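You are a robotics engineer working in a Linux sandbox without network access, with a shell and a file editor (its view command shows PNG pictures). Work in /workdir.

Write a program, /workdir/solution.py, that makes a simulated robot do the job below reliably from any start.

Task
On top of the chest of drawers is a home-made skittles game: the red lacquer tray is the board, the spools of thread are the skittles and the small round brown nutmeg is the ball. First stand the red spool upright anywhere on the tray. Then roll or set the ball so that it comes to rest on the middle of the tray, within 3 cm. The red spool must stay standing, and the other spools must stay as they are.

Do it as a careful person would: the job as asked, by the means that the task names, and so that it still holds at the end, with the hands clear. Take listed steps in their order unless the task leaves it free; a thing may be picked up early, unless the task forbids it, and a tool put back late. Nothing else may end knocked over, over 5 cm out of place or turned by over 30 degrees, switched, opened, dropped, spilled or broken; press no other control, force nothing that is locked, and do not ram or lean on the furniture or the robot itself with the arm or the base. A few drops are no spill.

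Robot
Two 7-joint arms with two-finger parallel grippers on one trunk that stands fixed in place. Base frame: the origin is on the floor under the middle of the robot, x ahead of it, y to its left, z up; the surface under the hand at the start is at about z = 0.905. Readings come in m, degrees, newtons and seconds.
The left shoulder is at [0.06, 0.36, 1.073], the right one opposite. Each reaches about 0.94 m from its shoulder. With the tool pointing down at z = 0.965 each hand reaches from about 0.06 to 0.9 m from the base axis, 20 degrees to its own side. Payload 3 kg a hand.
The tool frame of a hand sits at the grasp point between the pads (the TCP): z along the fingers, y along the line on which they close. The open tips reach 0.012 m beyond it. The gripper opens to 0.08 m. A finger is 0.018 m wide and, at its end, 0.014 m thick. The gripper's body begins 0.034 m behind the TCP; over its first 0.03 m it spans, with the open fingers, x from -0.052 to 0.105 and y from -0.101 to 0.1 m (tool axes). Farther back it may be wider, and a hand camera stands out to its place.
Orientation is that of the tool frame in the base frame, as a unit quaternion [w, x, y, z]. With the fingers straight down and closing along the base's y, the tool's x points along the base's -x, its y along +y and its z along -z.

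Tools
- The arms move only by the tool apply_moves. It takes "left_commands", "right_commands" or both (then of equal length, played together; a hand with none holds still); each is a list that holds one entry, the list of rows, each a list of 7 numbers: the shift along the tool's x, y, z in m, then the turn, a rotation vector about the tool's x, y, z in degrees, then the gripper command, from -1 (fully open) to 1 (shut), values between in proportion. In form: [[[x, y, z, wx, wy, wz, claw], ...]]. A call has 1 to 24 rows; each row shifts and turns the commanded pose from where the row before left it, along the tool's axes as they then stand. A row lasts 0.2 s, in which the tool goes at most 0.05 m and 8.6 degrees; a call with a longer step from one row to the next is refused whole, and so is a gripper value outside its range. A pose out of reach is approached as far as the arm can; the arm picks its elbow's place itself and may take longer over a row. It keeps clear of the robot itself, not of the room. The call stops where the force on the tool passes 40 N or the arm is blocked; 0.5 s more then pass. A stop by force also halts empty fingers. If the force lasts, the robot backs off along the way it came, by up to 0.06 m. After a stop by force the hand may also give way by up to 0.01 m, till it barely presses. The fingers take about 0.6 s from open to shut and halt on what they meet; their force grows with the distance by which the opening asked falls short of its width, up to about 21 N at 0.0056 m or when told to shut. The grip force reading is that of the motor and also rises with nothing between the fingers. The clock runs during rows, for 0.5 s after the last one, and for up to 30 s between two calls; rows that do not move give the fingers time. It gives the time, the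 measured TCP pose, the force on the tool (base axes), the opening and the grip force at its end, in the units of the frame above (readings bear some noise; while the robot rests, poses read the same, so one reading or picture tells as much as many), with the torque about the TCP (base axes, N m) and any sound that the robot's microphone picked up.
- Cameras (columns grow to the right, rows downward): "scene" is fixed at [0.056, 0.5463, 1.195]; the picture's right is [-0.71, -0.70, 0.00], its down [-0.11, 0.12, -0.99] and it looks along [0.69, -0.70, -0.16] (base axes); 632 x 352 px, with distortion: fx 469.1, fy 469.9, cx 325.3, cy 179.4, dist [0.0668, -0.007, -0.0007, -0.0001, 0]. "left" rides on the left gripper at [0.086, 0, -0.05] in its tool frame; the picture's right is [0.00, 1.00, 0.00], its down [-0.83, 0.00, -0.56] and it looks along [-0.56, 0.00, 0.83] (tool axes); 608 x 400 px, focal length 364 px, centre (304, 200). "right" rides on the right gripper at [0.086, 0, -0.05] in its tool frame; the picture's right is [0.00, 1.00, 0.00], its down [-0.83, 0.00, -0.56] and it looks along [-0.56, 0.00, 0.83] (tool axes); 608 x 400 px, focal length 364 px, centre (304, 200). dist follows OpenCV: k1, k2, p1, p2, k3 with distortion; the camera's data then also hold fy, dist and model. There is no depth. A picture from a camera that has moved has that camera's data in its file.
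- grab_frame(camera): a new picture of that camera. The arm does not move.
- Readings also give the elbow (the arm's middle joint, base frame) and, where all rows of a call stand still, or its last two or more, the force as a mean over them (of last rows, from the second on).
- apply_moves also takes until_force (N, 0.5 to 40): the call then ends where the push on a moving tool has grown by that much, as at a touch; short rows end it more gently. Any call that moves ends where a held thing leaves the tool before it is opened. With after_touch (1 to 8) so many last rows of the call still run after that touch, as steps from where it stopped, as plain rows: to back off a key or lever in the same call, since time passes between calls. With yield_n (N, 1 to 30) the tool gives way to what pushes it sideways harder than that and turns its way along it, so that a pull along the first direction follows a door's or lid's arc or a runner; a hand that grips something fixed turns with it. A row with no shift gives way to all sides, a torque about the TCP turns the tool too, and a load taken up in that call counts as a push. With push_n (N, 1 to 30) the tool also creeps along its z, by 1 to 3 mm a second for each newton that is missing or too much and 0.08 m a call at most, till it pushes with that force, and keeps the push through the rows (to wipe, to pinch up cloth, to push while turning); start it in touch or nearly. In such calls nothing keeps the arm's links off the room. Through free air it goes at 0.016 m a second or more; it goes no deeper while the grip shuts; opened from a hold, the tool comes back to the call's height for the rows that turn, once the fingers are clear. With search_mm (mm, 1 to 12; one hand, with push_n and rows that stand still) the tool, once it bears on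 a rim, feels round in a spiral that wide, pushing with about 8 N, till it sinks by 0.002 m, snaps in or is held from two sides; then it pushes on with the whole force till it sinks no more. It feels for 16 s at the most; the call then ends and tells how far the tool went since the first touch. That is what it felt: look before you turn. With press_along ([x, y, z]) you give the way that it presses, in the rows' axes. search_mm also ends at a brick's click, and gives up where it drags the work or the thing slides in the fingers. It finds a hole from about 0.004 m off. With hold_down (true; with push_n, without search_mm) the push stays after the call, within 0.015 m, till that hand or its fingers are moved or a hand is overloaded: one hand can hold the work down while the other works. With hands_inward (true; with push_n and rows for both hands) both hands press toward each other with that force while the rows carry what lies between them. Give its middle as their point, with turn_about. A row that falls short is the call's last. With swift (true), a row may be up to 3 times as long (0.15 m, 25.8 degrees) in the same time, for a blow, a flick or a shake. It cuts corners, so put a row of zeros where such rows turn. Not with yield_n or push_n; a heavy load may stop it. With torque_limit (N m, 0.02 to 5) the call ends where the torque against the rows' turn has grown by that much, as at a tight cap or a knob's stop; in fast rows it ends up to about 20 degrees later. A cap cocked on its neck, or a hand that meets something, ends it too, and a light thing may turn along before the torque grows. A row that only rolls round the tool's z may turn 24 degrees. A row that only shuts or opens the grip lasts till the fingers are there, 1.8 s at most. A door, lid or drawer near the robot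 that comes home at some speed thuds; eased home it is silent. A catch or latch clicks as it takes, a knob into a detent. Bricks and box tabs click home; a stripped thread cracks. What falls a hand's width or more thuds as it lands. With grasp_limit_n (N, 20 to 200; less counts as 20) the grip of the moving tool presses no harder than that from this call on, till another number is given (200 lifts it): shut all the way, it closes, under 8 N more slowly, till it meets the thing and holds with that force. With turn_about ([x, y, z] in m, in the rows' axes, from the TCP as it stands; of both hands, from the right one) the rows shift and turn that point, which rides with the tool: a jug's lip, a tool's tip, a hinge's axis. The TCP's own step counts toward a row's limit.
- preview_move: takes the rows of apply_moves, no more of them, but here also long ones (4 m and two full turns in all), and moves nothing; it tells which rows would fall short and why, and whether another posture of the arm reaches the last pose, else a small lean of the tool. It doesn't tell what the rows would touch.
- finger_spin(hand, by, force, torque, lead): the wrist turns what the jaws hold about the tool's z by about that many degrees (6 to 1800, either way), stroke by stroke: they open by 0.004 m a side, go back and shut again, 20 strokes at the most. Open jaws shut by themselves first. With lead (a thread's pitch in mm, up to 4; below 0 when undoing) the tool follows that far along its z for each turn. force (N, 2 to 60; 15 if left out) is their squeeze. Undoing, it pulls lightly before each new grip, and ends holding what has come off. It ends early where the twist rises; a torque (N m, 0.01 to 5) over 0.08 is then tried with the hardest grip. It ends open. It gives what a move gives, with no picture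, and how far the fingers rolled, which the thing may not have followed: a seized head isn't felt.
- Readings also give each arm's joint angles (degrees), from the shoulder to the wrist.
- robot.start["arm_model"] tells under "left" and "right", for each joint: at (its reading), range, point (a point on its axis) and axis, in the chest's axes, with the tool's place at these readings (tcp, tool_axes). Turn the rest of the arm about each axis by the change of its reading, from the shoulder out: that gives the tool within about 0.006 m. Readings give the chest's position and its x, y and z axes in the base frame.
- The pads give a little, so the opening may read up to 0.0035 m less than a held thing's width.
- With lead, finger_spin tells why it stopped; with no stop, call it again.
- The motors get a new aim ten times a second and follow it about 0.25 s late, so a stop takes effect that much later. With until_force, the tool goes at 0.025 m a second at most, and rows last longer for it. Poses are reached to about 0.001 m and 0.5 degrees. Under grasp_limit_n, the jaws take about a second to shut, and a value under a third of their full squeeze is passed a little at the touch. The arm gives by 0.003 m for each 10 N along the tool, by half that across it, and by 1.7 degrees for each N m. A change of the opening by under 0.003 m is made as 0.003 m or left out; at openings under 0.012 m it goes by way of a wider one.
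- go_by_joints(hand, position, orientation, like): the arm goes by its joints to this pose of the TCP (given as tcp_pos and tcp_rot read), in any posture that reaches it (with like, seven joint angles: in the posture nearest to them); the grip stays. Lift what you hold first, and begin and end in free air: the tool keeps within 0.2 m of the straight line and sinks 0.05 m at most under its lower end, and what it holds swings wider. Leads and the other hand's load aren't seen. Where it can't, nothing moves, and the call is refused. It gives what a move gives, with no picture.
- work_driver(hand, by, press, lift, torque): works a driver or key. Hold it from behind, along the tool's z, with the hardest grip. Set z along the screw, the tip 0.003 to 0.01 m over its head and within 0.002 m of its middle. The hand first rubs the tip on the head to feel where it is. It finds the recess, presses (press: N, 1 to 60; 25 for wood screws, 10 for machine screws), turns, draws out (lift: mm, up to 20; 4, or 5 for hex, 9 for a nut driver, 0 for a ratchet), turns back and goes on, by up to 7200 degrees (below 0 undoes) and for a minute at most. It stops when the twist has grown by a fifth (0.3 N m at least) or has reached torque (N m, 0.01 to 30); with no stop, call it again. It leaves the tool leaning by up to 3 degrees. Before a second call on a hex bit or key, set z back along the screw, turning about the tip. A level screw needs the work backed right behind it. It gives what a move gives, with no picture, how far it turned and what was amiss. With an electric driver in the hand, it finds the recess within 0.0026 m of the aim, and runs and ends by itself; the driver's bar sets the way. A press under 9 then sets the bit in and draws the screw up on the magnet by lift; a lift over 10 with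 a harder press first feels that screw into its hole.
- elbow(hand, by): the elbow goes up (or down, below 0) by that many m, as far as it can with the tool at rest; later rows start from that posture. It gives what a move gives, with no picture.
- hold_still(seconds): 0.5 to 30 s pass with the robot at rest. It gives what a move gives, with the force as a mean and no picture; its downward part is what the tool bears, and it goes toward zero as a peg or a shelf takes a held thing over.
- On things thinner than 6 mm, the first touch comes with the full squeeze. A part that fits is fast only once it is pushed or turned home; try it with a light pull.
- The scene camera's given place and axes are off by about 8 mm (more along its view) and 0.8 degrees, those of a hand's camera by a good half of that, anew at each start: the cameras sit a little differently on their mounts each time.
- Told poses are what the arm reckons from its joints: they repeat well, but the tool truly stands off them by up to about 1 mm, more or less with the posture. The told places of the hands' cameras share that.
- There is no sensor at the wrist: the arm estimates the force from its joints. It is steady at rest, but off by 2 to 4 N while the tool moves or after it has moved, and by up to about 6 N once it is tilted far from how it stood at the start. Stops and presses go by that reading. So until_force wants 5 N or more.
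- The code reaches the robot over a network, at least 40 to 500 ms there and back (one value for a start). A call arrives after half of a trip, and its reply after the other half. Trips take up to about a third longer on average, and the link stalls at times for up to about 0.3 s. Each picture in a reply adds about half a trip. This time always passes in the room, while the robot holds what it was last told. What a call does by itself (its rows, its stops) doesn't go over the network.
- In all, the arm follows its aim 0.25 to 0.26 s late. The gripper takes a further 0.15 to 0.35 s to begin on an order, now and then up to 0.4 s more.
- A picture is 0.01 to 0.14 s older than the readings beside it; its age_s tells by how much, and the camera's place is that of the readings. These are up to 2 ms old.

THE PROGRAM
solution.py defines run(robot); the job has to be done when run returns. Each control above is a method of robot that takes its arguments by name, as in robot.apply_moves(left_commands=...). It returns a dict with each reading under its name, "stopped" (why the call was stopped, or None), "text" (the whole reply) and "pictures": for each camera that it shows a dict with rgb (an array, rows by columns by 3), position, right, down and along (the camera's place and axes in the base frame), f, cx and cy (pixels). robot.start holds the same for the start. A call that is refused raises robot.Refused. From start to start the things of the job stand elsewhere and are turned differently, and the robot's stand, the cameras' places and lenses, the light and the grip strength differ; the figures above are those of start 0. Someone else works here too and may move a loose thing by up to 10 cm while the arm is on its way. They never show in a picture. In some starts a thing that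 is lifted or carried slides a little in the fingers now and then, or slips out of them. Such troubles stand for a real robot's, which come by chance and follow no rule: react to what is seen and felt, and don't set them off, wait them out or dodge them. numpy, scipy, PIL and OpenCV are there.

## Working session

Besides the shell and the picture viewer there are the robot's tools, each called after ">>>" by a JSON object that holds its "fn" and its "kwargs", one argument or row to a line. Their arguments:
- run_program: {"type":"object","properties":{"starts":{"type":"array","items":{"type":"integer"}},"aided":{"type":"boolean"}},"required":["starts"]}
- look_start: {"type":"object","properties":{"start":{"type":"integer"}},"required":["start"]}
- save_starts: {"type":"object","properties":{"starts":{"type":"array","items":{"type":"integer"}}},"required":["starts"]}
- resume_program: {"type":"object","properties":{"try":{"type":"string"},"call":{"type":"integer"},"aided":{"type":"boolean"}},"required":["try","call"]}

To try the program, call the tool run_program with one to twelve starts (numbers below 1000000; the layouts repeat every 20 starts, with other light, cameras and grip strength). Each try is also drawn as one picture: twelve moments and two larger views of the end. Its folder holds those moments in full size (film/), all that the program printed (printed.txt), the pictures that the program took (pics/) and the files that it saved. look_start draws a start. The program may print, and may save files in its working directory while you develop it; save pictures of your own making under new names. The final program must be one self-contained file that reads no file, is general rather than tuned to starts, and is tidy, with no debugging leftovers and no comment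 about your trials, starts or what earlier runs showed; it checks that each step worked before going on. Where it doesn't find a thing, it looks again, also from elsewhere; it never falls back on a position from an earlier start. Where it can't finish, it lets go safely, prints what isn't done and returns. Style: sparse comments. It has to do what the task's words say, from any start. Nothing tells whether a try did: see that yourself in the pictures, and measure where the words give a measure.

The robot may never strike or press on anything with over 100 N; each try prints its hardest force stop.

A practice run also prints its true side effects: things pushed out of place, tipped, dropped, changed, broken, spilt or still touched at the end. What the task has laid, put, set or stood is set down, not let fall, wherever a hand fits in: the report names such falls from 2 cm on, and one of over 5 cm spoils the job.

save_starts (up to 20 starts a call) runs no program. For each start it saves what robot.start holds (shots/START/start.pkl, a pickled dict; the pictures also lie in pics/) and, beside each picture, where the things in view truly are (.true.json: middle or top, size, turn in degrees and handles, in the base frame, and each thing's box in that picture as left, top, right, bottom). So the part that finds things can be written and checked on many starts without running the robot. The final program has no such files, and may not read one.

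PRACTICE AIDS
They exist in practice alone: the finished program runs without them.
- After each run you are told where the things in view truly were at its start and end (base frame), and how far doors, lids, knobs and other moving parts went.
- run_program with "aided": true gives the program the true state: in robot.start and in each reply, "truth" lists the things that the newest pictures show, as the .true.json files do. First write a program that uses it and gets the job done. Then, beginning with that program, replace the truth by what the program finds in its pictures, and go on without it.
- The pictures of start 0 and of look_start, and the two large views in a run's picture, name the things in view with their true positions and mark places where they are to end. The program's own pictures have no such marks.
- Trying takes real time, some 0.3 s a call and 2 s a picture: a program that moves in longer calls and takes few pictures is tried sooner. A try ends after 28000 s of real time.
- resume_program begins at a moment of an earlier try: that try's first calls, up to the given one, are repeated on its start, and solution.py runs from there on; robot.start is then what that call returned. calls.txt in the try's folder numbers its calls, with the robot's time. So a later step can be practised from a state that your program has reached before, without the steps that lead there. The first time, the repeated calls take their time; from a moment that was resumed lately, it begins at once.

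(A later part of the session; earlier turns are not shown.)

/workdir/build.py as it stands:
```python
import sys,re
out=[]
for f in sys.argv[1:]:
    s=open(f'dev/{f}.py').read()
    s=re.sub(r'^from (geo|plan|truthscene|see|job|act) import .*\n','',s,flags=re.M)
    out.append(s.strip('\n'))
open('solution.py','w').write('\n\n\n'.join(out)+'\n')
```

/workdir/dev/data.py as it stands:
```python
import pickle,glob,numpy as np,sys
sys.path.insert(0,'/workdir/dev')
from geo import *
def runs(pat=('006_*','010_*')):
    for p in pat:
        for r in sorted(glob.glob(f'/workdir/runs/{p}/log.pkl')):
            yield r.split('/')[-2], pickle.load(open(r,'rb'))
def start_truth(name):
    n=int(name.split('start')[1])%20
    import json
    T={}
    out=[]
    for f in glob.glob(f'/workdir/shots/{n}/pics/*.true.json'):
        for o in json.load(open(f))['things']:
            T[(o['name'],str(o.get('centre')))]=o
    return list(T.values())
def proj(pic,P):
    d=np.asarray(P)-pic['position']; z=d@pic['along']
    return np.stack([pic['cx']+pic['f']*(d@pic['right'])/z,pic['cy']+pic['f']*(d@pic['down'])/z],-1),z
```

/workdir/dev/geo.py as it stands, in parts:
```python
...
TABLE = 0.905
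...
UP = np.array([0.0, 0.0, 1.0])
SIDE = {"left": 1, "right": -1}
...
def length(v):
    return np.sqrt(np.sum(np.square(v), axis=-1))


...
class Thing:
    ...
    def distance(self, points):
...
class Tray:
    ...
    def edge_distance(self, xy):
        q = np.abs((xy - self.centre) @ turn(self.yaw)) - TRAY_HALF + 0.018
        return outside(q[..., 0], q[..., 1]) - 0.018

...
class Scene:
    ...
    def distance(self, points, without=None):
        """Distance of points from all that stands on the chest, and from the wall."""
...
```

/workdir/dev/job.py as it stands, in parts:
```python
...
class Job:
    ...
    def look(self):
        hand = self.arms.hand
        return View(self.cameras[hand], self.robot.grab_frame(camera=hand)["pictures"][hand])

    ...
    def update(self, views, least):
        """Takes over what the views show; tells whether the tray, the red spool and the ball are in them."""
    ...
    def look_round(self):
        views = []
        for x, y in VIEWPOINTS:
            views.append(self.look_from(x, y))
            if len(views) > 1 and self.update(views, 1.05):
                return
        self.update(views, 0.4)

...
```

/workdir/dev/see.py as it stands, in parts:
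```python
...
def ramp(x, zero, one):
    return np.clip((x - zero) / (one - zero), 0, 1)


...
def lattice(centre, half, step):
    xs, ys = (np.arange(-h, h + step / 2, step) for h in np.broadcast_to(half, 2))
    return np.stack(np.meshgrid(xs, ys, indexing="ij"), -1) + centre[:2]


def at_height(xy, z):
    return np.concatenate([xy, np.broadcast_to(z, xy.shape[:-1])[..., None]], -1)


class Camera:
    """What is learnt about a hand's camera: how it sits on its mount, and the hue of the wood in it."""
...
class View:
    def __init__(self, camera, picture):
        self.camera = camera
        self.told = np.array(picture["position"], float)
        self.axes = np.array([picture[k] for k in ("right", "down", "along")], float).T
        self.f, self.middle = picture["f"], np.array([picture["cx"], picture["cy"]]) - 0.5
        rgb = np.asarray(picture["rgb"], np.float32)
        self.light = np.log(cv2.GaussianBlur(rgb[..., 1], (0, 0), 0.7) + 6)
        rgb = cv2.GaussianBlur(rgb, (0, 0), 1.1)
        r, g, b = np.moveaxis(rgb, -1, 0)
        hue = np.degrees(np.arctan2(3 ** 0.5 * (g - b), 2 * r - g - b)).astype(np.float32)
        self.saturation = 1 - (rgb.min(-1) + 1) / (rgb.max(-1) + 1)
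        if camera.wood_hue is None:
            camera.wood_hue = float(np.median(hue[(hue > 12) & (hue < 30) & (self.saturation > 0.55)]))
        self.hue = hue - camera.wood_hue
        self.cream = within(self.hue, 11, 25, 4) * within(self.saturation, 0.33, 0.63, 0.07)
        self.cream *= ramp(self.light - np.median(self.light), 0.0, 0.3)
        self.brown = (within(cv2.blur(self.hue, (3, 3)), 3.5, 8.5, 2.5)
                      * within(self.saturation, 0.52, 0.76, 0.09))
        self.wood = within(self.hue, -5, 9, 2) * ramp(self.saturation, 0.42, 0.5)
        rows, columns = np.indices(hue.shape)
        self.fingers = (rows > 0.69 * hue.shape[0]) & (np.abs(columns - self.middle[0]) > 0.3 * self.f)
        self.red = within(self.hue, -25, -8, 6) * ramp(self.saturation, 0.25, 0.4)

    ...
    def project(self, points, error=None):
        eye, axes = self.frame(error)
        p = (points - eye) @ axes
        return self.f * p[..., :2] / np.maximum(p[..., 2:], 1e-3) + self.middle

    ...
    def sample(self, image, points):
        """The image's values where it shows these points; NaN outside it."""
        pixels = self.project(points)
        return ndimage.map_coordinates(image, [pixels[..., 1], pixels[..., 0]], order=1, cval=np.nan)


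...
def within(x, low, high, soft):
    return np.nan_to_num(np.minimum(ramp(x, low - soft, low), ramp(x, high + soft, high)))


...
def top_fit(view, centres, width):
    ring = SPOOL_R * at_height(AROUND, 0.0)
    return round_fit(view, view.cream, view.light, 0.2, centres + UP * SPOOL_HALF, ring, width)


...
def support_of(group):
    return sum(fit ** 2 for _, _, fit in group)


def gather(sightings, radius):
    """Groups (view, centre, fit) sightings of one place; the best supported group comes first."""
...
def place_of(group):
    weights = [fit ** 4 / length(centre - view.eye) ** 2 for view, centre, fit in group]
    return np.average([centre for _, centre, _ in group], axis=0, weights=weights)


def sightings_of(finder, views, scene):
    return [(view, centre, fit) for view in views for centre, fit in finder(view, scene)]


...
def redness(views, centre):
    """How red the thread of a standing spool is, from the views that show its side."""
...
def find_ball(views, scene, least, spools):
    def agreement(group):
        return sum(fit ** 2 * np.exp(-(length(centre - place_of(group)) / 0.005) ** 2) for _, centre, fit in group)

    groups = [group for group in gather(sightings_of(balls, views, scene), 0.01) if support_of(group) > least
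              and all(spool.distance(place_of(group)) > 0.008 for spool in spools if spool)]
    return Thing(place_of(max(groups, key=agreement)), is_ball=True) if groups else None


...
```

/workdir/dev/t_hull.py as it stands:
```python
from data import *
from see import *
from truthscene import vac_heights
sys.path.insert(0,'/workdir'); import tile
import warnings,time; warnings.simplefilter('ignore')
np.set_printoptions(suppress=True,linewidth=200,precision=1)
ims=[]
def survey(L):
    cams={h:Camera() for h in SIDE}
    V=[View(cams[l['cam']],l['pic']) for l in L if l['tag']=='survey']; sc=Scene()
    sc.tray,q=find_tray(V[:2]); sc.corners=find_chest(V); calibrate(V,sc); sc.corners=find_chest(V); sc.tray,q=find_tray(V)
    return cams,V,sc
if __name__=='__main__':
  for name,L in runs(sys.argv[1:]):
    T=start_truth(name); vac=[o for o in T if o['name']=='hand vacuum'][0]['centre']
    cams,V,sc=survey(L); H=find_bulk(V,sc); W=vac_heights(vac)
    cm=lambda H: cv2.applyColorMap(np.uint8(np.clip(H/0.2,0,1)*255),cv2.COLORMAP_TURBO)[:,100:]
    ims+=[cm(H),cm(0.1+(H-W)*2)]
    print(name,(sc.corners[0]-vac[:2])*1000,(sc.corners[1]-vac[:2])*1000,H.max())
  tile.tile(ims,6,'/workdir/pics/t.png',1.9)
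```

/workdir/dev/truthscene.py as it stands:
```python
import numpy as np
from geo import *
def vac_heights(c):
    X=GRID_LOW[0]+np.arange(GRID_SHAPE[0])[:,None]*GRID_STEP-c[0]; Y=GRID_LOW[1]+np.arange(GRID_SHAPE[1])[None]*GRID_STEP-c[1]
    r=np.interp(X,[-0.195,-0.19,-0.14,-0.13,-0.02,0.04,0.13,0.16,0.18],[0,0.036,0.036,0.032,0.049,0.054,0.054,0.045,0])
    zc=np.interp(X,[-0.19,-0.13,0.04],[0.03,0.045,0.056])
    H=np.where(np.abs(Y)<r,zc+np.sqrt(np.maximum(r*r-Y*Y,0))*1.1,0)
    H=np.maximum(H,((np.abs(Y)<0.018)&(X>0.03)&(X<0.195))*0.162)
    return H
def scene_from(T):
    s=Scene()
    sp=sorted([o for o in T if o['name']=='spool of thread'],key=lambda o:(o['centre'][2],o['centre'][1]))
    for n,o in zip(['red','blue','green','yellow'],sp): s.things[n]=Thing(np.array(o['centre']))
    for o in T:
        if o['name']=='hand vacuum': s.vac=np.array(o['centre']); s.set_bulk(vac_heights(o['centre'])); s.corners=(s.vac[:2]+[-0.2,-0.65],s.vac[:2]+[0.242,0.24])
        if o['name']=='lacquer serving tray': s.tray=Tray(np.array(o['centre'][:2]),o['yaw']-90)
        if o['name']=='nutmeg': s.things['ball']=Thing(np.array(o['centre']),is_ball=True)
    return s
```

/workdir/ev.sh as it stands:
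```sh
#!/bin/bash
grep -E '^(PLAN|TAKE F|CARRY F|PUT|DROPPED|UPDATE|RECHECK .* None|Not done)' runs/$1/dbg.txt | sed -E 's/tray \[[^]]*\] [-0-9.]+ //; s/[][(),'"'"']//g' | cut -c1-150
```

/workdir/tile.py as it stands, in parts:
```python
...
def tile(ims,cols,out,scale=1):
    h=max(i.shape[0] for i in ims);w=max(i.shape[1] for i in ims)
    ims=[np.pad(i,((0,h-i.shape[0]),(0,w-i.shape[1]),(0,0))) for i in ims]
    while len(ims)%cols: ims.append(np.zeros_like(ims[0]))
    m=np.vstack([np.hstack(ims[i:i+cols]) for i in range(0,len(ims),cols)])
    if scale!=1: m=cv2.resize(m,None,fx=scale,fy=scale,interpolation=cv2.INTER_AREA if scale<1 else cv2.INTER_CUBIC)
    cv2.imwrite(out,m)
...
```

```bash
cd /workdir && for s in 60 61 62 63 64 65; do echo == $s; ./ev.sh 014_start$s | grep -v '^PUT True' | sed -E 's/UPDATE ([0-9]+) True/U\1/; s/ left//; s/ [0-9.]+$//' ; done
```

```text
== 60
U11 {red: 0.5678 0.0785 0.922 ball: 0.6867 0.0904 0.916}
PLAN red 0.568 0.078 0.935 -40.0 0.0 0.05 0.595 -0.036 0.94 -40.0 0.0
RECHECK red None
UPDATE 2 False {red: 0.6527 0.1071 0.922}
U3 {red: 0.6529 0.1071 0.922 ball: 0.6865 0.0906 0.916}
PLAN red 0.653 0.107 0.935 0.0 0.0 0.05 0.595 -0.034 0.94 0.0 0.0
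DROPPED red 0.624 0.037 0.963 0.057 -0.172 0.011 False
UPDATE 2 False {red: 0.6616 0.081 0.917 0.58 -0.82 -0.0}
U3 {red: 0.6614 0.081 0.917 0.58 -0.82 -0.0 ball: 0.6872 0.0914 0.916}
PLAN red right 0.661 0.081 0.92 35.249 0.0 0.05 0.639 -0.179 0.924 30.0 0.0
U2 {red: 0.6405 -0.1784 0.922 0.49 -0.87 -0.0 ball: 0.6877 0.0909 0.916}
PLAN red right 0.646 -0.188 0.926 119.341 -15.0 0.05 0.592 -0.244 0.942 100.0 58.0
U2 {red: 0.5925 -0.2316 0.927 ball: 0.6868 0.0913 0.916}
PLAN ball right 0.687 0.091 0.92 0.0 0.0 0.05 0.659 -0.141 0.924 0.0 0.0
DROPPED ball 0.666 -0.083 0.948 0.0 0.029 -0.107 False
U2 {red: 0.5929 -0.2318 0.927 ball: 0.6661 -0.0845 0.921}
PLAN ball right 0.666 -0.085 0.925 0.0 0.0 0.05 0.661 -0.141 0.924 0.0 0.0
U2 {red: 0.5929 -0.2317 0.927 ball: 0.6622 -0.1404 0.921}
== 61
U11 {red: 0.5652 0.0299 0.922 ball: 0.609 0.0763 0.916}
PLAN red 0.565 0.03 0.935 0.0 0.0 0.05 0.514 -0.136 0.94 0.0 0.0
DROPPED red 0.543 -0.044 0.963 -0.127 0.063 0.032 False
U2 {red: 0.5351 -0.0453 0.917 -0.61 -0.79 -0.0 ball: 0.6094 0.077 0.916}
PLAN red 0.542 -0.037 0.922 52.126 38.0 0.036 0.512 -0.132 0.942 10.0 -35.0
U2 {red: 0.502 -0.1278 0.927 ball: 0.6092 0.0765 0.916}
PLAN ball 0.609 0.077 0.92 0.0 0.0 0.05 0.578 -0.237 0.924 0.0 0.0
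RECHECK ball None
U2 {red: 0.5019 -0.1278 0.927 ball: 0.5588 0.0908 0.916}
PLAN ball right 0.559 0.091 0.92 40.0 0.0 0.05 0.579 -0.237 0.924 20.0 0.0
DROPPED ball 0.567 -0.044 0.947 31.756 -0.15 0.028 False
U2 {red: 0.5016 -0.1275 0.927 ball: 0.5639 -0.0277 0.916}
PLAN ball right 0.564 -0.028 0.92 60.0 0.0 0.05 0.58 -0.24 0.924 20.0 0.0
U2 {red: 0.5016 -0.1273 0.927 ball: 0.5809 -0.2393 0.921}
== 62
U11 {red: 0.6077 0.1082 0.922 ball: 0.5628 0.0729 0.916}
PLAN red 0.608 0.108 0.935 60.0 0.0 0.05 0.644 -0.011 0.94 -30.0 0.0
DROPPED red 0.633 0.026 0.963 -2.465 0.004 -0.023 False
U2 {red: 0.6247 0.0208 0.922 -0.09 -1.0 -0.0 ball: 0.5623 0.0731 0.916}
PLAN red 0.624 0.01 0.927 -94.898 38.0 0.05 0.644 -0.009 0.942 -120.0 -35.0
U2 {red: 0.645 0.0019 0.927 ball: 0.5622 0.0735 0.916}
PLAN ball 0.562 0.073 0.919 -90.0 0.0 0.05 0.578 -0.115 0.924 -30.0 0.0
DROPPED ball 0.567 0.017 0.947 -71.716 -0.17 -0.033 False
U2 {red: 0.645 0.002 0.927 ball: 0.5634 0.0743 0.916}
PLAN ball 0.563 0.074 0.919 -90.0 0.0 0.05 0.578 -0.115 0.924 -30.0 0.0
U2 {red: 0.6453 0.0019 0.927 ball: 0.5777 -0.1148 0.921}
== 63
U11 {red: 0.4936 0.0648 0.922 ball: 0.6393 0.1264 0.916}
PLAN red 0.494 0.065 0.935 -30.0 0.0 0.05 0.556 -0.036 0.94 -30.0 0.0
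RECHECK red None
UPDATE 2 False {ball: 0.6389 0.1268 0.916}
UPDATE 3 False {ball: 0.6393 0.1268 0.916}
UPDATE 4 False {ball: 0.6392 0.1268 0.916}
UPDATE 5 False {ball: 0.6393 0.1268 0.916}
UPDATE 6 False {ball: 0.6392 0.1268 0.916}
UPDATE 6 False {ball: 0.6392 0.1268 0.916}
U2 {red: 0.4936 0.0647 0.922 ball: 0.6391 0.1265 0.916}
PLAN red right 0.494 0.065 0.935 -30.0 0.0 0.05 0.556 -0.035 0.94 -30.0 0.0
DROPPED red 0.556 -0.035 0.963 -30.0 0.0 -0.055 False
U2 {red: 0.5495 -0.0212 0.927 ball: 0.6387 0.1265 0.916}
PLAN red 0.549 -0.021 0.94 -50.0 0.0 0.036 0.556 -0.035 0.94 -40.0 0.0
UPDATE 2 False {ball: 0.6388 0.1269 0.916}
UPDATE 3 False {ball: 0.6391 0.1268 0.916}
UPDATE 4 False {ball: 0.639 0.1268 0.916}
UPDATE 5 False {ball: 0.6391 0.1268 0.916}
UPDATE 6 False {ball: 0.6391 0.1268 0.916}
UPDATE 6 False {ball: 0.6391 0.1268 0.916}
U2 {red: 0.5565 -0.0342 0.927 ball: 0.6389 0.1267 0.916}
PLAN ball right 0.639 0.127 0.92 0.0 0.0 0.05 0.621 -0.14 0.924 0.0 0.0
DROPPED ball 0.632 0.031 0.947 -0.073 0.147 0.006 False
U2 {red: 0.5565 -0.0343 0.927 ball: 0.64 0.0748 0.916}
PLAN ball right 0.64 0.075 0.919 60.0 0.0 0.05 0.621 -0.14 0.924 20.0 0.0
U2 {red: 0.5565 -0.0342 0.927 ball: 0.621 -0.1391 0.921}
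== 64
U11 {red: 0.4868 0.0719 0.922 ball: 0.4278 0.06 0.916}
PLAN red 0.487 0.072 0.935 -30.0 0.0 0.05 0.594 -0.043 0.94 -30.0 0.0
RECHECK red None
U2 {red: 0.5379 0.1371 0.922 ball: 0.4277 0.0602 0.916}
PLAN red 0.538 0.137 0.935 70.0 -8.0 0.05 0.595 -0.042 0.94 -30.0 -8.0
DROPPED red 0.568 0.042 0.963 16.577 -8.064 0.023 False
U2 {red: 0.5703 0.0611 0.922 ball: 0.4281 0.0605 0.916}
PLAN red 0.57 0.061 0.935 -70.0 0.0 0.05 0.594 -0.041 0.94 -40.0 0.0
U2 {red: 0.5936 -0.0419 0.927 ball: 0.428 0.0605 0.916}
PLAN ball 0.428 0.061 0.919 -50.0 0.0 0.05 0.529 -0.147 0.924 -30.0 0.0
DROPPED ball 0.487 -0.06 0.948 -38.356 -0.02 -0.078 False
U2 {red: 0.5936 -0.0422 0.927 ball: 0.4781 -0.0498 0.921}
PLAN ball 0.478 -0.05 0.925 0.0 0.0 0.05 0.529 -0.147 0.924 0.0 0.0
U2 {red: 0.5934 -0.042 0.927 ball: 0.5293 -0.1481 0.921}
== 65
U11 {red: 0.5646 0.0989 0.922 ball: 0.6617 0.126 0.916}
PLAN red 0.565 0.099 0.935 0.0 0.0 0.05 0.638 -0.035 0.94 0.0 0.0
RECHECK red None
UPDATE 2 False {red: 0.6521 0.0726 0.922}
U3 {red: 0.6521 0.0728 0.922 ball: 0.6619 0.1263 0.916}
PLAN red 0.652 0.073 0.935 -60.0 0.0 0.05 0.635 -0.034 0.94 -40.0 0.0
DROPPED red 0.644 0.02 0.963 -49.951 -0.235 -0.007 False
U2 {red: 0.648 0.0436 0.922 ball: 0.6616 0.1258 0.916}
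PLAN red 0.648 0.044 0.935 -90.0 0.0 0.05 0.634 -0.034 0.94 -40.0 0.0
U2 {red: 0.6337 -0.0336 0.927 ball: 0.6616 0.1259 0.916}
PLAN ball right 0.662 0.126 0.919 0.0 0.0 0.05 0.702 -0.139 0.924 0.0 0.0
DROPPED ball 0.673 0.05 0.947 0.0 -0.082 0.024 False
U2 {red: 0.6339 -0.0333 0.927 ball: 0.6715 0.0526 0.916}
PLAN ball right 0.671 0.053 0.92 90.0 0.0 0.05 0.703 -0.14 0.924 90.0 0.0
UPDATE 2 False {red: 0.6339 -0.0334 0.927}
U3 {red: 0.6339 -0.0334 0.927 ball: 0.7027 -0.1396 0.921}
```

```bash
cd /workdir/dev && cat > t_63.py <<'E'
from t_hull import *
ims=[]
for name,L in runs(['014_start63']):
    cams,V,sc=survey(L); print({h:c.wood_hue for h,c in cams.items()})
    c=np.array([0.494,0.065,0.922])
    for i in (0,7,11,12,13,18):
        l=L[i]; v=View(cams[l['cam']],l['pic']); top=(c+UP*0.017)[None]
        print(i,l['cam'],l['tag'],*[f"{k} {v.sample(getattr(v,k),top)[0]:.2f}" for k in('hue','saturation','light','cream')],'med',round(float(np.median(v.light)),2),'fit',top_fit(v,c[None],0.25).round(2),'red',round(redness([v],c),2))
        ims.append(l['pic']['rgb'][:,:,::-1])
tile.tile(ims,3,'/workdir/pics/t.png',0.9)
E
python3 t_63.py
```

```text
{'left': 17.886322021484375, 'right': 18.441749572753906}
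0 right survey hue 14.43 saturation 0.47 light 5.17 cream 1.00 med 4.29 fit [1.] red 0.8
7 left survey hue 42.04 saturation 0.21 light 5.56 cream 0.00 med 4.54 fit [0.] red 0.8
11 left approach hue 36.17 saturation 0.32 light 5.53 cream 0.00 med 4.69 fit [0.4] red 0.95
12 left look_round hue 41.77 saturation 0.07 light 5.56 cream 0.00 med 4.73 fit [0.] red 0.8
13 left look_round hue 42.04 saturation 0.14 light 5.56 cream 0.00 med 4.69 fit [0.] red 0.85
18 right look_round hue 14.57 saturation 0.44 light 5.31 cream 1.00 med 4.31 fit [1.] red 0.82
```

View /workdir/pics/t.png

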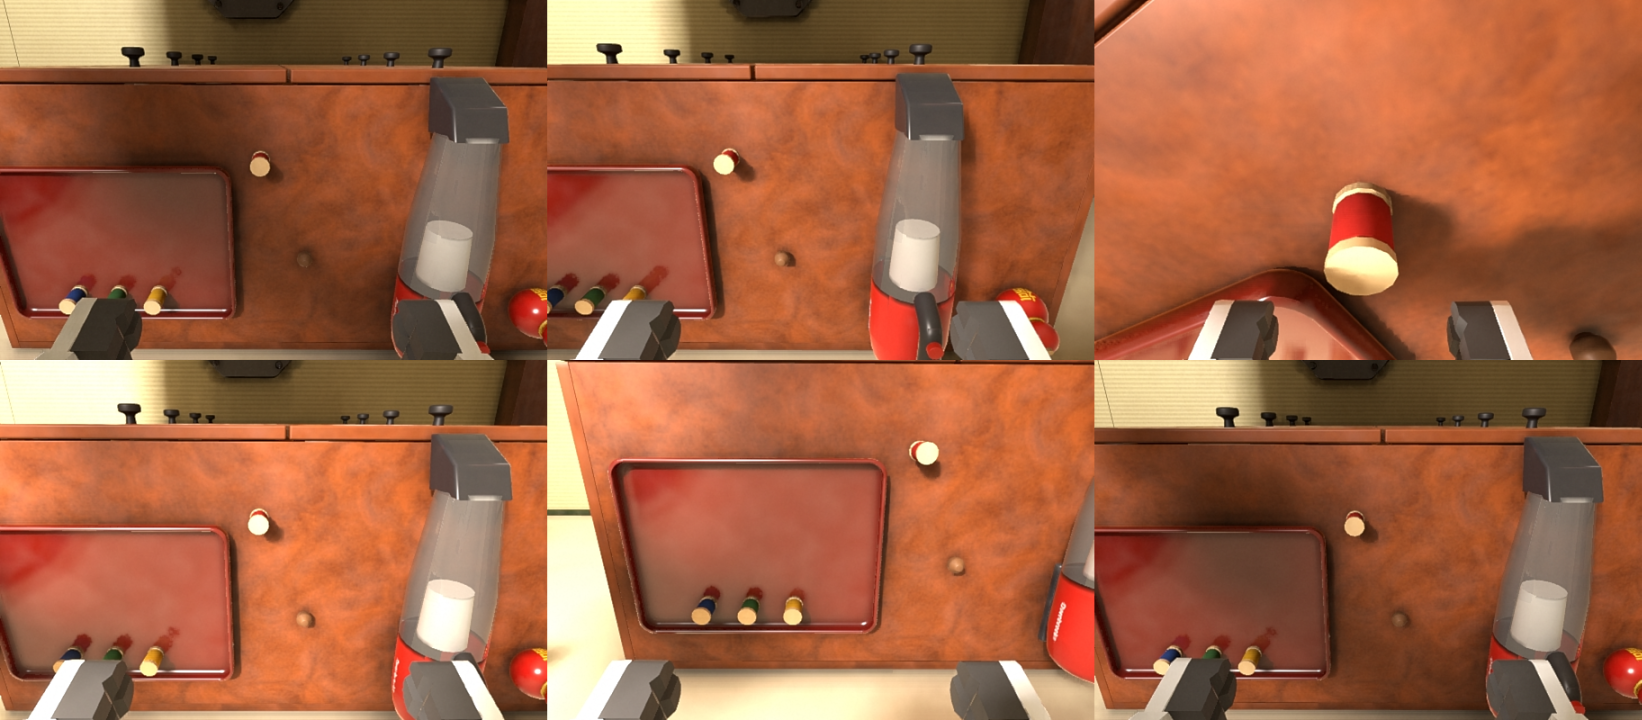

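>>> {"fn": "save_starts", "kwargs": {
  "starts": [100,101,102,103,104,105,106,107,108,109,110,111,112,113,114,115,116,117,118,119]
}}

```text
shots/100: start.pkl, pics/000_scene.true.json, pics/000_right.true.json, pics/000_left.true.json
shots/101: start.pkl, pics/000_scene.true.json, pics/000_right.true.json, pics/000_left.true.json
shots/102: start.pkl, pics/000_scene.true.json, pics/000_right.true.json, pics/000_left.true.json
shots/103: start.pkl, pics/000_scene.true.json, pics/000_right.true.json, pics/000_left.true.json
shots/104: start.pkl, pics/000_scene.true.json, pics/000_right.true.json, pics/000_left.true.json
shots/105: start.pkl, pics/000_scene.true.json, pics/000_right.true.json, pics/000_left.true.json
shots/106: start.pkl, pics/000_scene.true.json, pics/000_right.true.json, pics/000_left.true.json
shots/107: start.pkl, pics/000_scene.true.json, pics/000_right.true.json, pics/000_left.true.json
shots/108: start.pkl, pics/000_scene.true.json, pics/000_right.true.json, pics/000_left.true.json
shots/109: start.pkl, pics/000_scene.true.json, pics/000_right.true.json, pics/000_left.true.json
shots/110: start.pkl, pics/000_scene.true.json, pics/000_right.true.json, pics/000_left.true.json
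shots/111: start.pkl, pics/000_scene.true.json, pics/000_right.true.json, pics/000_left.true.json
shots/112: start.pkl, pics/000_scene.true.json, pics/000_right.true.json, pics/000_left.true.json
shots/113: start.pkl, pics/000_scene.true.json, pics/000_right.true.json, pics/000_left.true.json
shots/114: start.pkl, pics/000_scene.true.json, pics/000_right.true.json, pics/000_left.true.json
shots/115: start.pkl, pics/000_scene.true.json, pics/000_right.true.json, pics/000_left.true.json
shots/116: start.pkl, pics/000_scene.true.json, pics/000_right.true.json, pics/000_left.true.json
shots/117: start.pkl, pics/000_scene.true.json, pics/000_right.true.json, pics/000_left.true.json
shots/118: start.pkl, pics/000_scene.true.json, pics/000_right.true.json, pics/000_left.true.json
shots/119: start.pkl, pics/000_scene.true.json, pics/000_right.true.json, pics/000_left.true.json
```

>>> {"fn": "save_starts", "kwargs": {
  "starts": [120,121,122,123,124,125,126,127,128,129,130,131,132,133,134,135,136,137,138,139]
}}

```text
shots/120: start.pkl, pics/000_scene.true.json, pics/000_right.true.json, pics/000_left.true.json
shots/121: start.pkl, pics/000_scene.true.json, pics/000_right.true.json, pics/000_left.true.json
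shots/122: start.pkl, pics/000_scene.true.json, pics/000_right.true.json, pics/000_left.true.json
shots/123: start.pkl, pics/000_scene.true.json, pics/000_right.true.json, pics/000_left.true.json
shots/124: start.pkl, pics/000_scene.true.json, pics/000_right.true.json, pics/000_left.true.json
shots/125: start.pkl, pics/000_scene.true.json, pics/000_right.true.json, pics/000_left.true.json
shots/126: start.pkl, pics/000_scene.true.json, pics/000_right.true.json, pics/000_left.true.json
shots/127: start.pkl, pics/000_scene.true.json, pics/000_right.true.json, pics/000_left.true.json
shots/128: start.pkl, pics/000_scene.true.json, pics/000_right.true.json, pics/000_left.true.json
shots/129: start.pkl, pics/000_scene.true.json, pics/000_right.true.json, pics/000_left.true.json
shots/130: start.pkl, pics/000_scene.true.json, pics/000_right.true.json, pics/000_left.true.json
shots/131: start.pkl, pics/000_scene.true.json, pics/000_right.true.json, pics/000_left.true.json
shots/132: start.pkl, pics/000_scene.true.json, pics/000_right.true.json, pics/000_left.true.json
shots/133: start.pkl, pics/000_scene.true.json, pics/000_right.true.json, pics/000_left.true.json
shots/134: start.pkl, pics/000_scene.true.json, pics/000_right.true.json, pics/000_left.true.json
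shots/135: start.pkl, pics/000_scene.true.json, pics/000_right.true.json, pics/000_left.true.json
shots/136: start.pkl, pics/000_scene.true.json, pics/000_right.true.json, pics/000_left.true.json
shots/137: start.pkl, pics/000_scene.true.json, pics/000_right.true.json, pics/000_left.true.json
shots/138: start.pkl, pics/000_scene.true.json, pics/000_right.true.json, pics/000_left.true.json
shots/139: start.pkl, pics/000_scene.true.json, pics/000_right.true.json, pics/000_left.true.json
```

>>> {"fn": "save_starts", "kwargs": {
  "starts": [140,141,142,143,144,145,146,147,148,149,150,151,152,153,154,155,156,157,158,159]
}}

```text
shots/140: start.pkl, pics/000_scene.true.json, pics/000_right.true.json, pics/000_left.true.json
shots/141: start.pkl, pics/000_scene.true.json, pics/000_right.true.json, pics/000_left.true.json
shots/142: start.pkl, pics/000_scene.true.json, pics/000_right.true.json, pics/000_left.true.json
shots/143: start.pkl, pics/000_scene.true.json, pics/000_right.true.json, pics/000_left.true.json
shots/144: start.pkl, pics/000_scene.true.json, pics/000_right.true.json, pics/000_left.true.json
shots/145: start.pkl, pics/000_scene.true.json, pics/000_right.true.json, pics/000_left.true.json
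shots/146: start.pkl, pics/000_scene.true.json, pics/000_right.true.json, pics/000_left.true.json
shots/147: start.pkl, pics/000_scene.true.json, pics/000_right.true.json, pics/000_left.true.json
shots/148: start.pkl, pics/000_scene.true.json, pics/000_right.true.json, pics/000_left.true.json
shots/149: start.pkl, pics/000_scene.true.json, pics/000_right.true.json, pics/000_left.true.json
shots/150: start.pkl, pics/000_scene.true.json, pics/000_right.true.json, pics/000_left.true.json
shots/151: start.pkl, pics/000_scene.true.json, pics/000_right.true.json, pics/000_left.true.json
shots/152: start.pkl, pics/000_scene.true.json, pics/000_right.true.json, pics/000_left.true.json
shots/153: start.pkl, pics/000_scene.true.json, pics/000_right.true.json, pics/000_left.true.json
shots/154: start.pkl, pics/000_scene.true.json, pics/000_right.true.json, pics/000_left.true.json
shots/155: start.pkl, pics/000_scene.true.json, pics/000_right.true.json, pics/000_left.true.json
shots/156: start.pkl, pics/000_scene.true.json, pics/000_right.true.json, pics/000_left.true.json
shots/157: start.pkl, pics/000_scene.true.json, pics/000_right.true.json, pics/000_left.true.json
shots/158: start.pkl, pics/000_scene.true.json, pics/000_right.true.json, pics/000_left.true.json
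shots/159: start.pkl, pics/000_scene.true.json, pics/000_right.true.json, pics/000_left.true.json
```

>>> {"fn": "save_starts", "kwargs": {
  "starts": [160,161,162,163,164,165,166,167,168,169,170,171,172,173,174,175,176,177,178,179]
}}

```text
shots/160: start.pkl, pics/000_scene.true.json, pics/000_right.true.json, pics/000_left.true.json
shots/161: start.pkl, pics/000_scene.true.json, pics/000_right.true.json, pics/000_left.true.json
shots/162: start.pkl, pics/000_scene.true.json, pics/000_right.true.json, pics/000_left.true.json
shots/163: start.pkl, pics/000_scene.true.json, pics/000_right.true.json, pics/000_left.true.json
shots/164: start.pkl, pics/000_scene.true.json, pics/000_right.true.json, pics/000_left.true.json
shots/165: start.pkl, pics/000_scene.true.json, pics/000_right.true.json, pics/000_left.true.json
shots/166: start.pkl, pics/000_scene.true.json, pics/000_right.true.json, pics/000_left.true.json
shots/167: start.pkl, pics/000_scene.true.json, pics/000_right.true.json, pics/000_left.true.json
shots/168: start.pkl, pics/000_scene.true.json, pics/000_right.true.json, pics/000_left.true.json
shots/169: start.pkl, pics/000_scene.true.json, pics/000_right.true.json, pics/000_left.true.json
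shots/170: start.pkl, pics/000_scene.true.json, pics/000_right.true.json, pics/000_left.true.json
shots/171: start.pkl, pics/000_scene.true.json, pics/000_right.true.json, pics/000_left.true.json
shots/172: start.pkl, pics/000_scene.true.json, pics/000_right.true.json, pics/000_left.true.json
shots/173: start.pkl, pics/000_scene.true.json, pics/000_right.true.json, pics/000_left.true.json
shots/174: start.pkl, pics/000_scene.true.json, pics/000_right.true.json, pics/000_left.true.json
shots/175: start.pkl, pics/000_scene.true.json, pics/000_right.true.json, pics/000_left.true.json
shots/176: start.pkl, pics/000_scene.true.json, pics/000_right.true.json, pics/000_left.true.json
shots/177: start.pkl, pics/000_scene.true.json, pics/000_right.true.json, pics/000_left.true.json
shots/178: start.pkl, pics/000_scene.true.json, pics/000_right.true.json, pics/000_left.true.json
shots/179: start.pkl, pics/000_scene.true.json, pics/000_right.true.json, pics/000_left.true.json
```

>>> {"fn": "save_starts", "kwargs": {
  "starts": [180,181,182,183,184,185,186,187,188,189,190,191,192,193,194,195,196,197,198,199]
}}

```text
shots/180: start.pkl, pics/000_scene.true.json, pics/000_right.true.json, pics/000_left.true.json
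shots/181: start.pkl, pics/000_scene.true.json, pics/000_right.true.json, pics/000_left.true.json
shots/182: start.pkl, pics/000_scene.true.json, pics/000_right.true.json, pics/000_left.true.json
shots/183: start.pkl, pics/000_scene.true.json, pics/000_right.true.json, pics/000_left.true.json
shots/184: start.pkl, pics/000_scene.true.json, pics/000_right.true.json, pics/000_left.true.json
shots/185: start.pkl, pics/000_scene.true.json, pics/000_right.true.json, pics/000_left.true.json
shots/186: start.pkl, pics/000_scene.true.json, pics/000_right.true.json, pics/000_left.true.json
shots/187: start.pkl, pics/000_scene.true.json, pics/000_right.true.json, pics/000_left.true.json
shots/188: start.pkl, pics/000_scene.true.json, pics/000_right.true.json, pics/000_left.true.json
shots/189: start.pkl, pics/000_scene.true.json, pics/000_right.true.json, pics/000_left.true.json
shots/190: start.pkl, pics/000_scene.true.json, pics/000_right.true.json, pics/000_left.true.json
shots/191: start.pkl, pics/000_scene.true.json, pics/000_right.true.json, pics/000_left.true.json
shots/192: start.pkl, pics/000_scene.true.json, pics/000_right.true.json, pics/000_left.true.json
shots/193: start.pkl, pics/000_scene.true.json, pics/000_right.true.json, pics/000_left.true.json
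shots/194: start.pkl, pics/000_scene.true.json, pics/000_right.true.json, pics/000_left.true.json
shots/195: start.pkl, pics/000_scene.true.json, pics/000_right.true.json, pics/000_left.true.json
shots/196: start.pkl, pics/000_scene.true.json, pics/000_right.true.json, pics/000_left.true.json
shots/197: start.pkl, pics/000_scene.true.json, pics/000_right.true.json, pics/000_left.true.json
shots/198: start.pkl, pics/000_scene.true.json, pics/000_right.true.json, pics/000_left.true.json
shots/199: start.pkl, pics/000_scene.true.json, pics/000_right.true.json, pics/000_left.true.json
```

```bash
cd /workdir/dev && cat > t_light.py <<'E'
from data import *
from see import *
import json,warnings; warnings.simplefilter('ignore')
np.set_printoptions(suppress=True,linewidth=200,precision=2)
R=[]
for n in list(range(20))+list(range(100,200)):
    st=pickle.load(open(f'/workdir/shots/{n}/start.pkl','rb')); T=start_truth(f'start{n}')
    tray=[o for o in T if o['name']=='lacquer serving tray'][0]['centre']; vac=[o for o in T if o['name']=='hand vacuum'][0]['centre']
    for h in SIDE:
        pic=st['pictures'][h]; v=View(Camera(),pic); rgb=cv2.GaussianBlur(np.float32(pic['rgb']),(0,0),1.5)
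        xy=lattice(np.array([vac[0]+0.03,vac[1]-0.33]),(0.19,0.26),0.01).reshape(-1,2); xy=xy[Tray(np.array(tray[:2]),0).edge_distance(xy)>0.02]
        P=at_height(xy,TABLE); fin=v.sample(np.float32(v.fingers),P)
        W=np.array([v.sample(rgb[...,c],P[fin==0]) for c in range(3)]).T
        if len(W)<20: continue
        w=np.median(W,0); sat=np.median(v.sample(v.saturation,P[fin==0]))
        R.append((n,h=='left',*w,v.camera.wood_hue,sat,np.mean(v.sample(v.wood,P[fin==0])>0.5),np.percentile(W[:,0],95),rgb.mean()))
R=np.array(R); pickle.dump(R,open('/workdir/pics/light.pkl','wb')); print(len(R),'n left r g b woodhue sat woodfrac r95 mean')
print(np.percentile(R,[0,2,10,50,90,98,100],axis=0))
for k in (3,5,6,7): o=np.argsort(R[:,k]); print(k,[(int(R[i,0]),'RL'[int(R[i,1])],round(R[i,k],2)) for i in (*o[:4],*o[-4:])])
E
python3 t_light.py | sed 's/np.float64//g'
```

```text
239 n left r g b woodhue sat woodfrac r95 mean
[[  0.     0.    54.38  30.19  14.32  14.39   0.35   0.42  69.74  56.58]
 [  2.     0.    66.88  32.42  15.91  15.81   0.67   0.84  91.01  60.72]
 [ 11.8    0.    76.62  39.02  18.51  17.19   0.69   0.96 104.33  65.52]
 [139.     1.    97.24  50.25  25.88  18.75   0.72   0.99 127.29  79.48]
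 [187.2    1.   125.15  65.9   36.43  19.85   0.76   1.   154.9   97.67]
 [197.     1.   141.19  75.37  43.46  20.44   0.78   1.   174.81 107.23]
 [199.     1.   156.23  79.5   51.52  21.63   0.79   1.   196.89 121.91]]
3 [(125, 'R', (30.19)), (182, 'L', (31.2)), (198, 'R', (31.58)), (18, 'R', (31.76)), (19, 'L', (76.62)), (172, 'L', (77.08)), (119, 'L', (78.96)), (168, 'L', (79.5))]
5 [(116, 'R', (14.39)), (113, 'R', (15.56)), (110, 'R', (15.66)), (10, 'R', (15.7)), (130, 'L', (20.57)), (149, 'L', (20.59)), (198, 'L', (20.61)), (106, 'L', (21.63))]
6 [(159, 'L', (0.35)), (11, 'L', (0.66)), (119, 'L', (0.67)), (186, 'L', (0.67)), (147, 'R', (0.78)), (124, 'R', (0.79)), (167, 'R', (0.79)), (163, 'L', (0.79))]
7 [(159, 'L', (0.42)), (169, 'L', (0.81)), (118, 'R', (0.82)), (155, 'L', (0.83)), (196, 'R', (1.0)), (197, 'R', (1.0)), (198, 'R', (1.0)), (199, 'R', (1.0))]
```

```bash
cd /workdir && cat > dev/t_l2.py <<'E'
import sys,pickle,cv2; sys.path.insert(0,'/workdir'); import tile
ims=[]
for a in sys.argv[1:]:
    n,h=int(a[:-1]),{'L':'left','R':'right'}[a[-1]]
    im=pickle.load(open(f'/workdir/shots/{n}/start.pkl','rb'))['pictures'][h]['rgb'][:,:,::-1].copy(); cv2.putText(im,a,(3,14),0,0.6,(0,255,255),2); ims.append(im)
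tile.tile(ims,4,'/workdir/pics/t.png',0.7)
E
python3 dev/t_l2.py 125R 182L 198R 116R 172L 119L 168L 106L 159L 169L 118R 155L
```

```text
(no output)
```

View /workdir/pics/t.png

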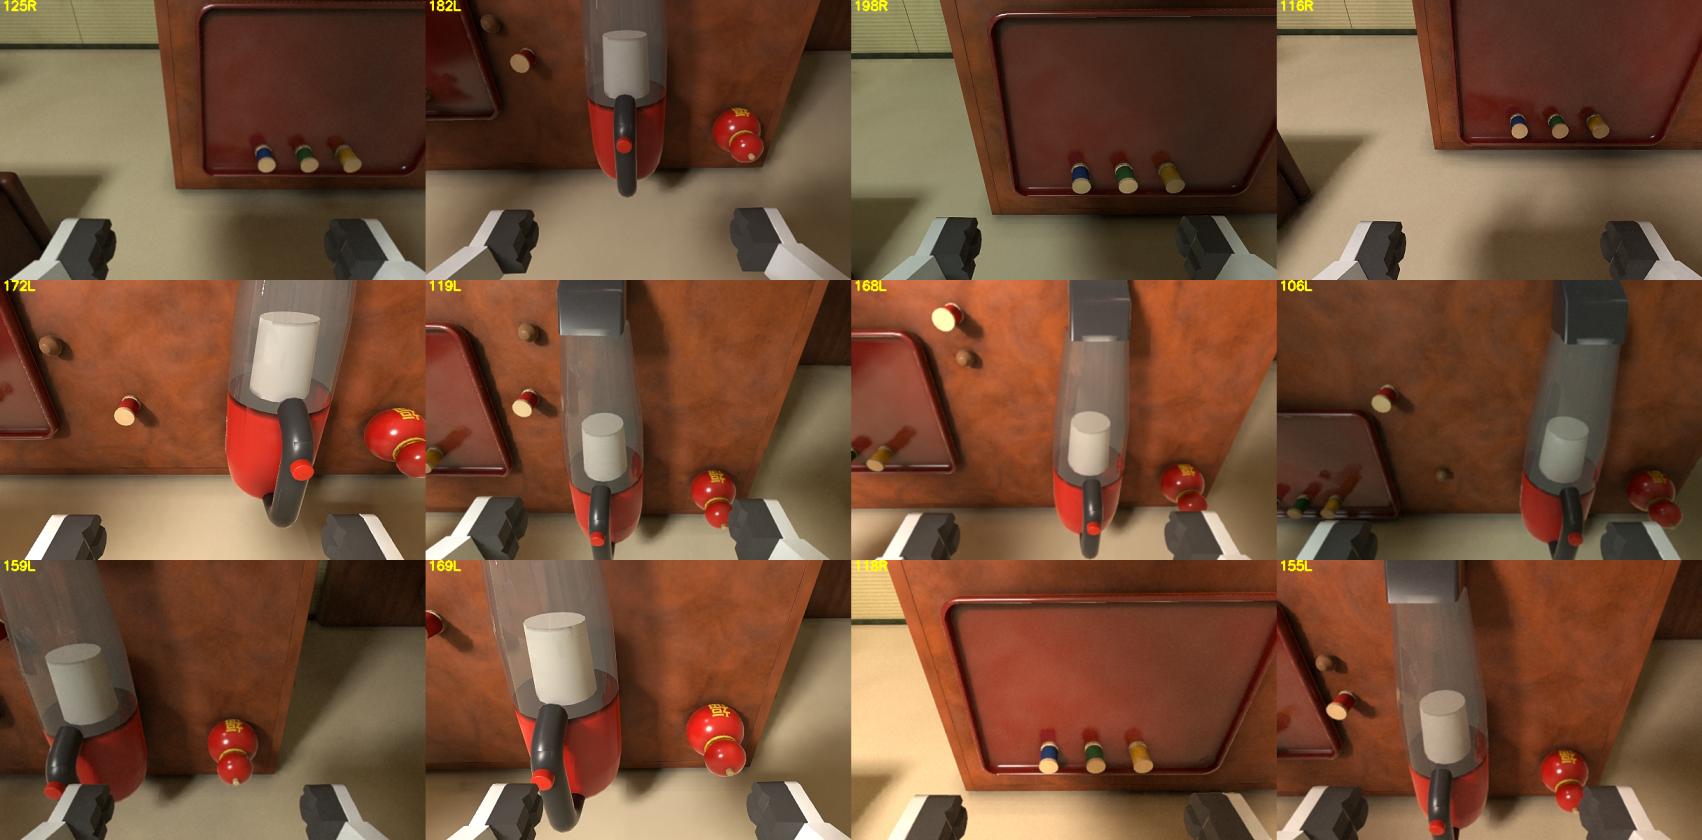

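```bash
cd /workdir/dev && python3 - <<'E'
s=open('see.py').read()
s=s.replace('''        self.cream = within(self.hue, 11, 25, 4) * within(self.saturation, 0.33, 0.63, 0.07)
        self.cream *= ramp(self.light - np.median(self.light), 0.0, 0.3)
''','''        cream = within(self.hue, 11, 25, 4) * within(self.saturation, 0.33, 0.63, 0.07)
        glare = ramp(r, 235, 248) * ramp(g, 185, 205)
        self.cream = np.maximum(cream * ramp(self.light - np.median(self.light), 0.0, 0.3), glare)
''')
open('see.py','w').write(s)
E
cat > t_l3.py <<'E'
from data import *
from see import *
import json,warnings; warnings.simplefilter('ignore')
np.set_printoptions(suppress=True,linewidth=200,precision=2)
sys.path.insert(0,'/workdir'); import tile
R={'spool':[],'ball':[]}; FP=[]; crops=[]
part=int(sys.argv[1])
for n in (list(range(20))+list(range(100,200)))[part::2]:
    st=pickle.load(open(f'/workdir/shots/{n}/start.pkl','rb')); T=start_truth(f'start{n}')
    tray=[o for o in T if o['name']=='lacquer serving tray'][0]['centre']; vac=np.array([o for o in T if o['name']=='hand vacuum'][0]['centre'])
    sc=Scene(); sc.tray=Tray(np.array(tray[:2]),0); sc.corners=(vac[:2]+[-0.198,-0.65],vac[:2]+[0.242,0.25])
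    for h in SIDE:
        pic=st['pictures'][h]; v=View(Camera(),pic)
        for kind,name,fn,up in (('spool','spool of thread',standing_spools,0.017),('ball','nutmeg',balls,0)):
            S=fn(v,sc); C=[np.array(o['centre']) for o in T if o['name']==name]
            for c in C:
                u=v.project(c+UP*up)
                if not(30<u[0]<578 and 30<u[1]<265): continue
                m=[(f,p) for p,f in S if length(p-c)<0.016]; f,p=max(m,key=lambda x:x[0]) if m else (0,c)
                top=(p+UP*up)[None]
                R[kind].append((n,h=='left',f,*[v.sample(getattr(v,k),top)[0] for k in('hue','saturation')],v.sample(v.light,top)[0]-np.median(v.light),c[2]<0.925,redness([v],p),*u))
            for p,f in S:
                if all(length(p-c)>0.035 for c in C): FP.append((kind,n,h[0],round(float(f),2),(p*1000).round().tolist()))
pickle.dump((R,FP),open(f'/workdir/pics/l3_{part}.pkl','wb'))
E
cat > t_l4.py <<'E'
import pickle,numpy as np
np.set_printoptions(suppress=True,linewidth=200,precision=2)
P=[pickle.load(open(f'/workdir/pics/l3_{i}.pkl','rb')) for i in (0,1)]
for k in('spool','ball'):
    R=np.array(P[0][0][k]+P[1][0][k]); print(k,len(R),'n left fit hue sat light isred redness u v'); print(np.percentile(R[:,2:6],[0,1,5,50,95,99,100],axis=0).T); print(R[np.argsort(R[:,2])[:7]])
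    if k=='spool': print('redness red',np.sort(R[R[:,6]>0,7])[:8],'other',np.sort(R[R[:,6]==0,7])[-8:])
print(sorted(P[0][1]+P[1][1],key=lambda x:-x[3])[:10],len(P[0][1]+P[1][1]))
E
(python3 t_l3.py 0 & python3 t_l3.py 1; wait); python3 t_l4.py
```

```text
spool 346 n left fit hue sat light isred redness u v
[[ 0.    0.    0.81  1.    1.    1.    1.  ]
 [10.41 12.   13.06 15.89 20.12 21.59 41.8 ]
 [ 0.26  0.36  0.4   0.48  0.56  0.58  0.62]
 [ 0.    0.11  0.28  0.78  1.07  1.11  1.17]]
[[124.     0.     0.    11.8    0.6    0.     0.     0.   522.    99.46]
 [116.     0.     0.    17.61   0.55   0.1    0.     0.   457.47 188.9 ]
 [170.     0.     0.    16.38   0.53   0.11   0.     0.   447.89 176.74]
 [166.     1.     0.    14.98   0.62   0.14   0.     0.    30.5  222.21]
 [170.     0.     0.    16.47   0.54   0.09   0.     0.   512.17 176.64]
 [115.     0.     0.    14.69   0.55   0.11   0.     0.   510.81 124.46]
 [130.     0.     0.59  17.4    0.54   0.19   0.     0.   509.64 160.65]]
redness red [0.74 0.76 0.79 0.79 0.79 0.8  0.8  0.83] other [0.   0.   0.   0.   0.   0.   0.   0.01]
ball 91 n left fit hue sat light isred redness u v
[[ 0.72  0.75  0.77  0.88  0.93  0.94  0.95]
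 [ 3.48  3.72  4.31  5.49  6.38  6.83  6.96]
 [ 0.51  0.52  0.54  0.58  0.65  0.68  0.72]
 [-0.21 -0.2  -0.13  0.19  0.33  0.37  0.39]]
[[  5.     1.     0.72   5.92   0.6   -0.04   1.     0.    70.79 177.51]
 [186.     1.     0.75   6.23   0.55   0.14   1.     0.   211.16 212.38]
 [170.     1.     0.76   4.22   0.55   0.28   1.     0.   216.22 181.68]
 [117.     1.     0.76   5.99   0.59   0.12   1.     0.    89.54 174.53]
 [197.     1.     0.77   6.53   0.6    0.08   1.     0.    66.64 105.81]
 [163.     1.     0.77   3.48   0.67   0.26   1.     0.   224.55 116.21]
 [152.     1.     0.78   5.51   0.58   0.2    1.     0.   151.48 179.9 ]]
[('spool', 118, 'r', 0.62, [800.0, 74.0, 922.0]), ('ball', 109, 'l', 0.6, [677.0, -22.0, 921.0]), ('ball', 118, 'l', 0.59, [730.0, 16.0, 921.0]), ('ball', 100, 'r', 0.58, [752.0, -113.0, 921.0]), ('ball', 118, 'l', 0.57, [718.0, 25.0, 936.0]), ('ball', 118, 'l', 0.54, [730.0, -62.0, 921.0]), ('ball', 163, 'l', 0.52, [715.0, -58.0, 921.0]), ('ball', 183, 'l', 0.5, [705.0, -60.0, 921.0]), ('spool', 189, 'r', 0.5, [799.0, 65.0, 922.0])] 9
```

```bash
cd /workdir/dev && python3 - <<'E'
s=open('see.py').read()
s=s.replace("ramp(self.light - np.median(self.light), 0.0, 0.3), glare)","ramp(self.light - np.percentile(self.light, 20), 0.1, 0.4), glare)")
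s=s.replace('''    groups = [group for group in gather(sightings_of(balls, views, scene), 0.01) if support_of(group) > least
              and all(spool.distance(place_of(group)) > 0.008 for spool in spools if spool)]''','''    groups = [group for group in gather(sightings_of(balls, views, scene), 0.01)
              if support_of(group) > least and max(fit for _, _, fit in group) > 0.65 * least
              and all(spool.distance(place_of(group)) > 0.008 for spool in spools if spool)]''')
open('see.py','w').write(s)
s=open('job.py').read()
s=s.replace("            if len(views) > 1 and self.update(views, 1.05):","            if len(views) > 1 + 2 * len(self.missed_at) and self.update(views, 1.05):")
open('job.py','w').write(s)
E
(python3 t_l3.py 0 & python3 t_l3.py 1; wait); python3 t_l4.py | grep -v '^ \[1[0-9][0-9]\. *1\. *0\.7' | cut -c1-400
```

```text
spool 346 n left fit hue sat light isred redness u v
[[ 0.74  0.84  0.91  1.    1.    1.    1.  ]
 [10.41 12.   13.06 15.89 20.12 21.59 41.8 ]
 [ 0.26  0.36  0.4   0.48  0.56  0.58  0.62]
 [ 0.01  0.12  0.28  0.78  1.07  1.11  1.17]]
[[183.     1.     0.74  13.69   0.5    1.05   1.     0.95  87.92  32.11]
 [124.     1.     0.8   14.51   0.53   0.64   0.     0.    51.03 206.5 ]
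 [113.     0.     0.84  16.99   0.51   0.36   0.     0.   485.7  219.21]
 [162.     1.     0.84  14.07   0.49   0.67   0.     0.    76.08 206.1 ]
 [109.     1.     0.85  10.41   0.54   1.01   1.     0.89 164.18 137.91]
 [104.     0.     0.86  14.85   0.52   0.71   0.     0.   455.4  247.91]
 [125.     0.     0.89  20.05   0.47   0.55   0.     0.   496.84 239.96]]
redness red [0.74 0.76 0.79 0.79 0.79 0.8  0.8  0.83] other [0.   0.   0.   0.   0.   0.   0.   0.01]
ball 91 n left fit hue sat light isred redness u v
[[ 0.72  0.75  0.77  0.88  0.93  0.94  0.95]
 [ 3.48  3.72  4.31  5.49  6.38  6.83  6.96]
 [ 0.51  0.52  0.54  0.58  0.65  0.68  0.72]
 [-0.21 -0.2  -0.13  0.19  0.33  0.37  0.39]]
[[  5.     1.     0.72   5.92   0.6   -0.04   1.     0.    70.79 177.51]
[('spool', 118, 'r', 0.62, [800.0, 74.0, 922.0]), ('ball', 109, 'l', 0.6, [677.0, -22.0, 921.0]), ('ball', 118, 'l', 0.59, [730.0, 16.0, 921.0]), ('ball', 100, 'r', 0.58, [752.0, -113.0, 921.0]), ('ball', 118, 'l', 0.57, [718.0, 25.0, 936.0]), ('spool', 169, 'l', 0.57, [803.0, 206.0, 922.0]), ('ball', 118, 'l', 0.54, [730.0, -62.0, 921.0]), ('spool', 189, 'r', 0.53, [799.0, 65.0, 922.0]), ('ball',
```

```bash
cd /workdir && python3 build.py geo see plan act job devlog && python3 -c "import solution" && cp solution.py base2.py
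```

```text
(no output)
```

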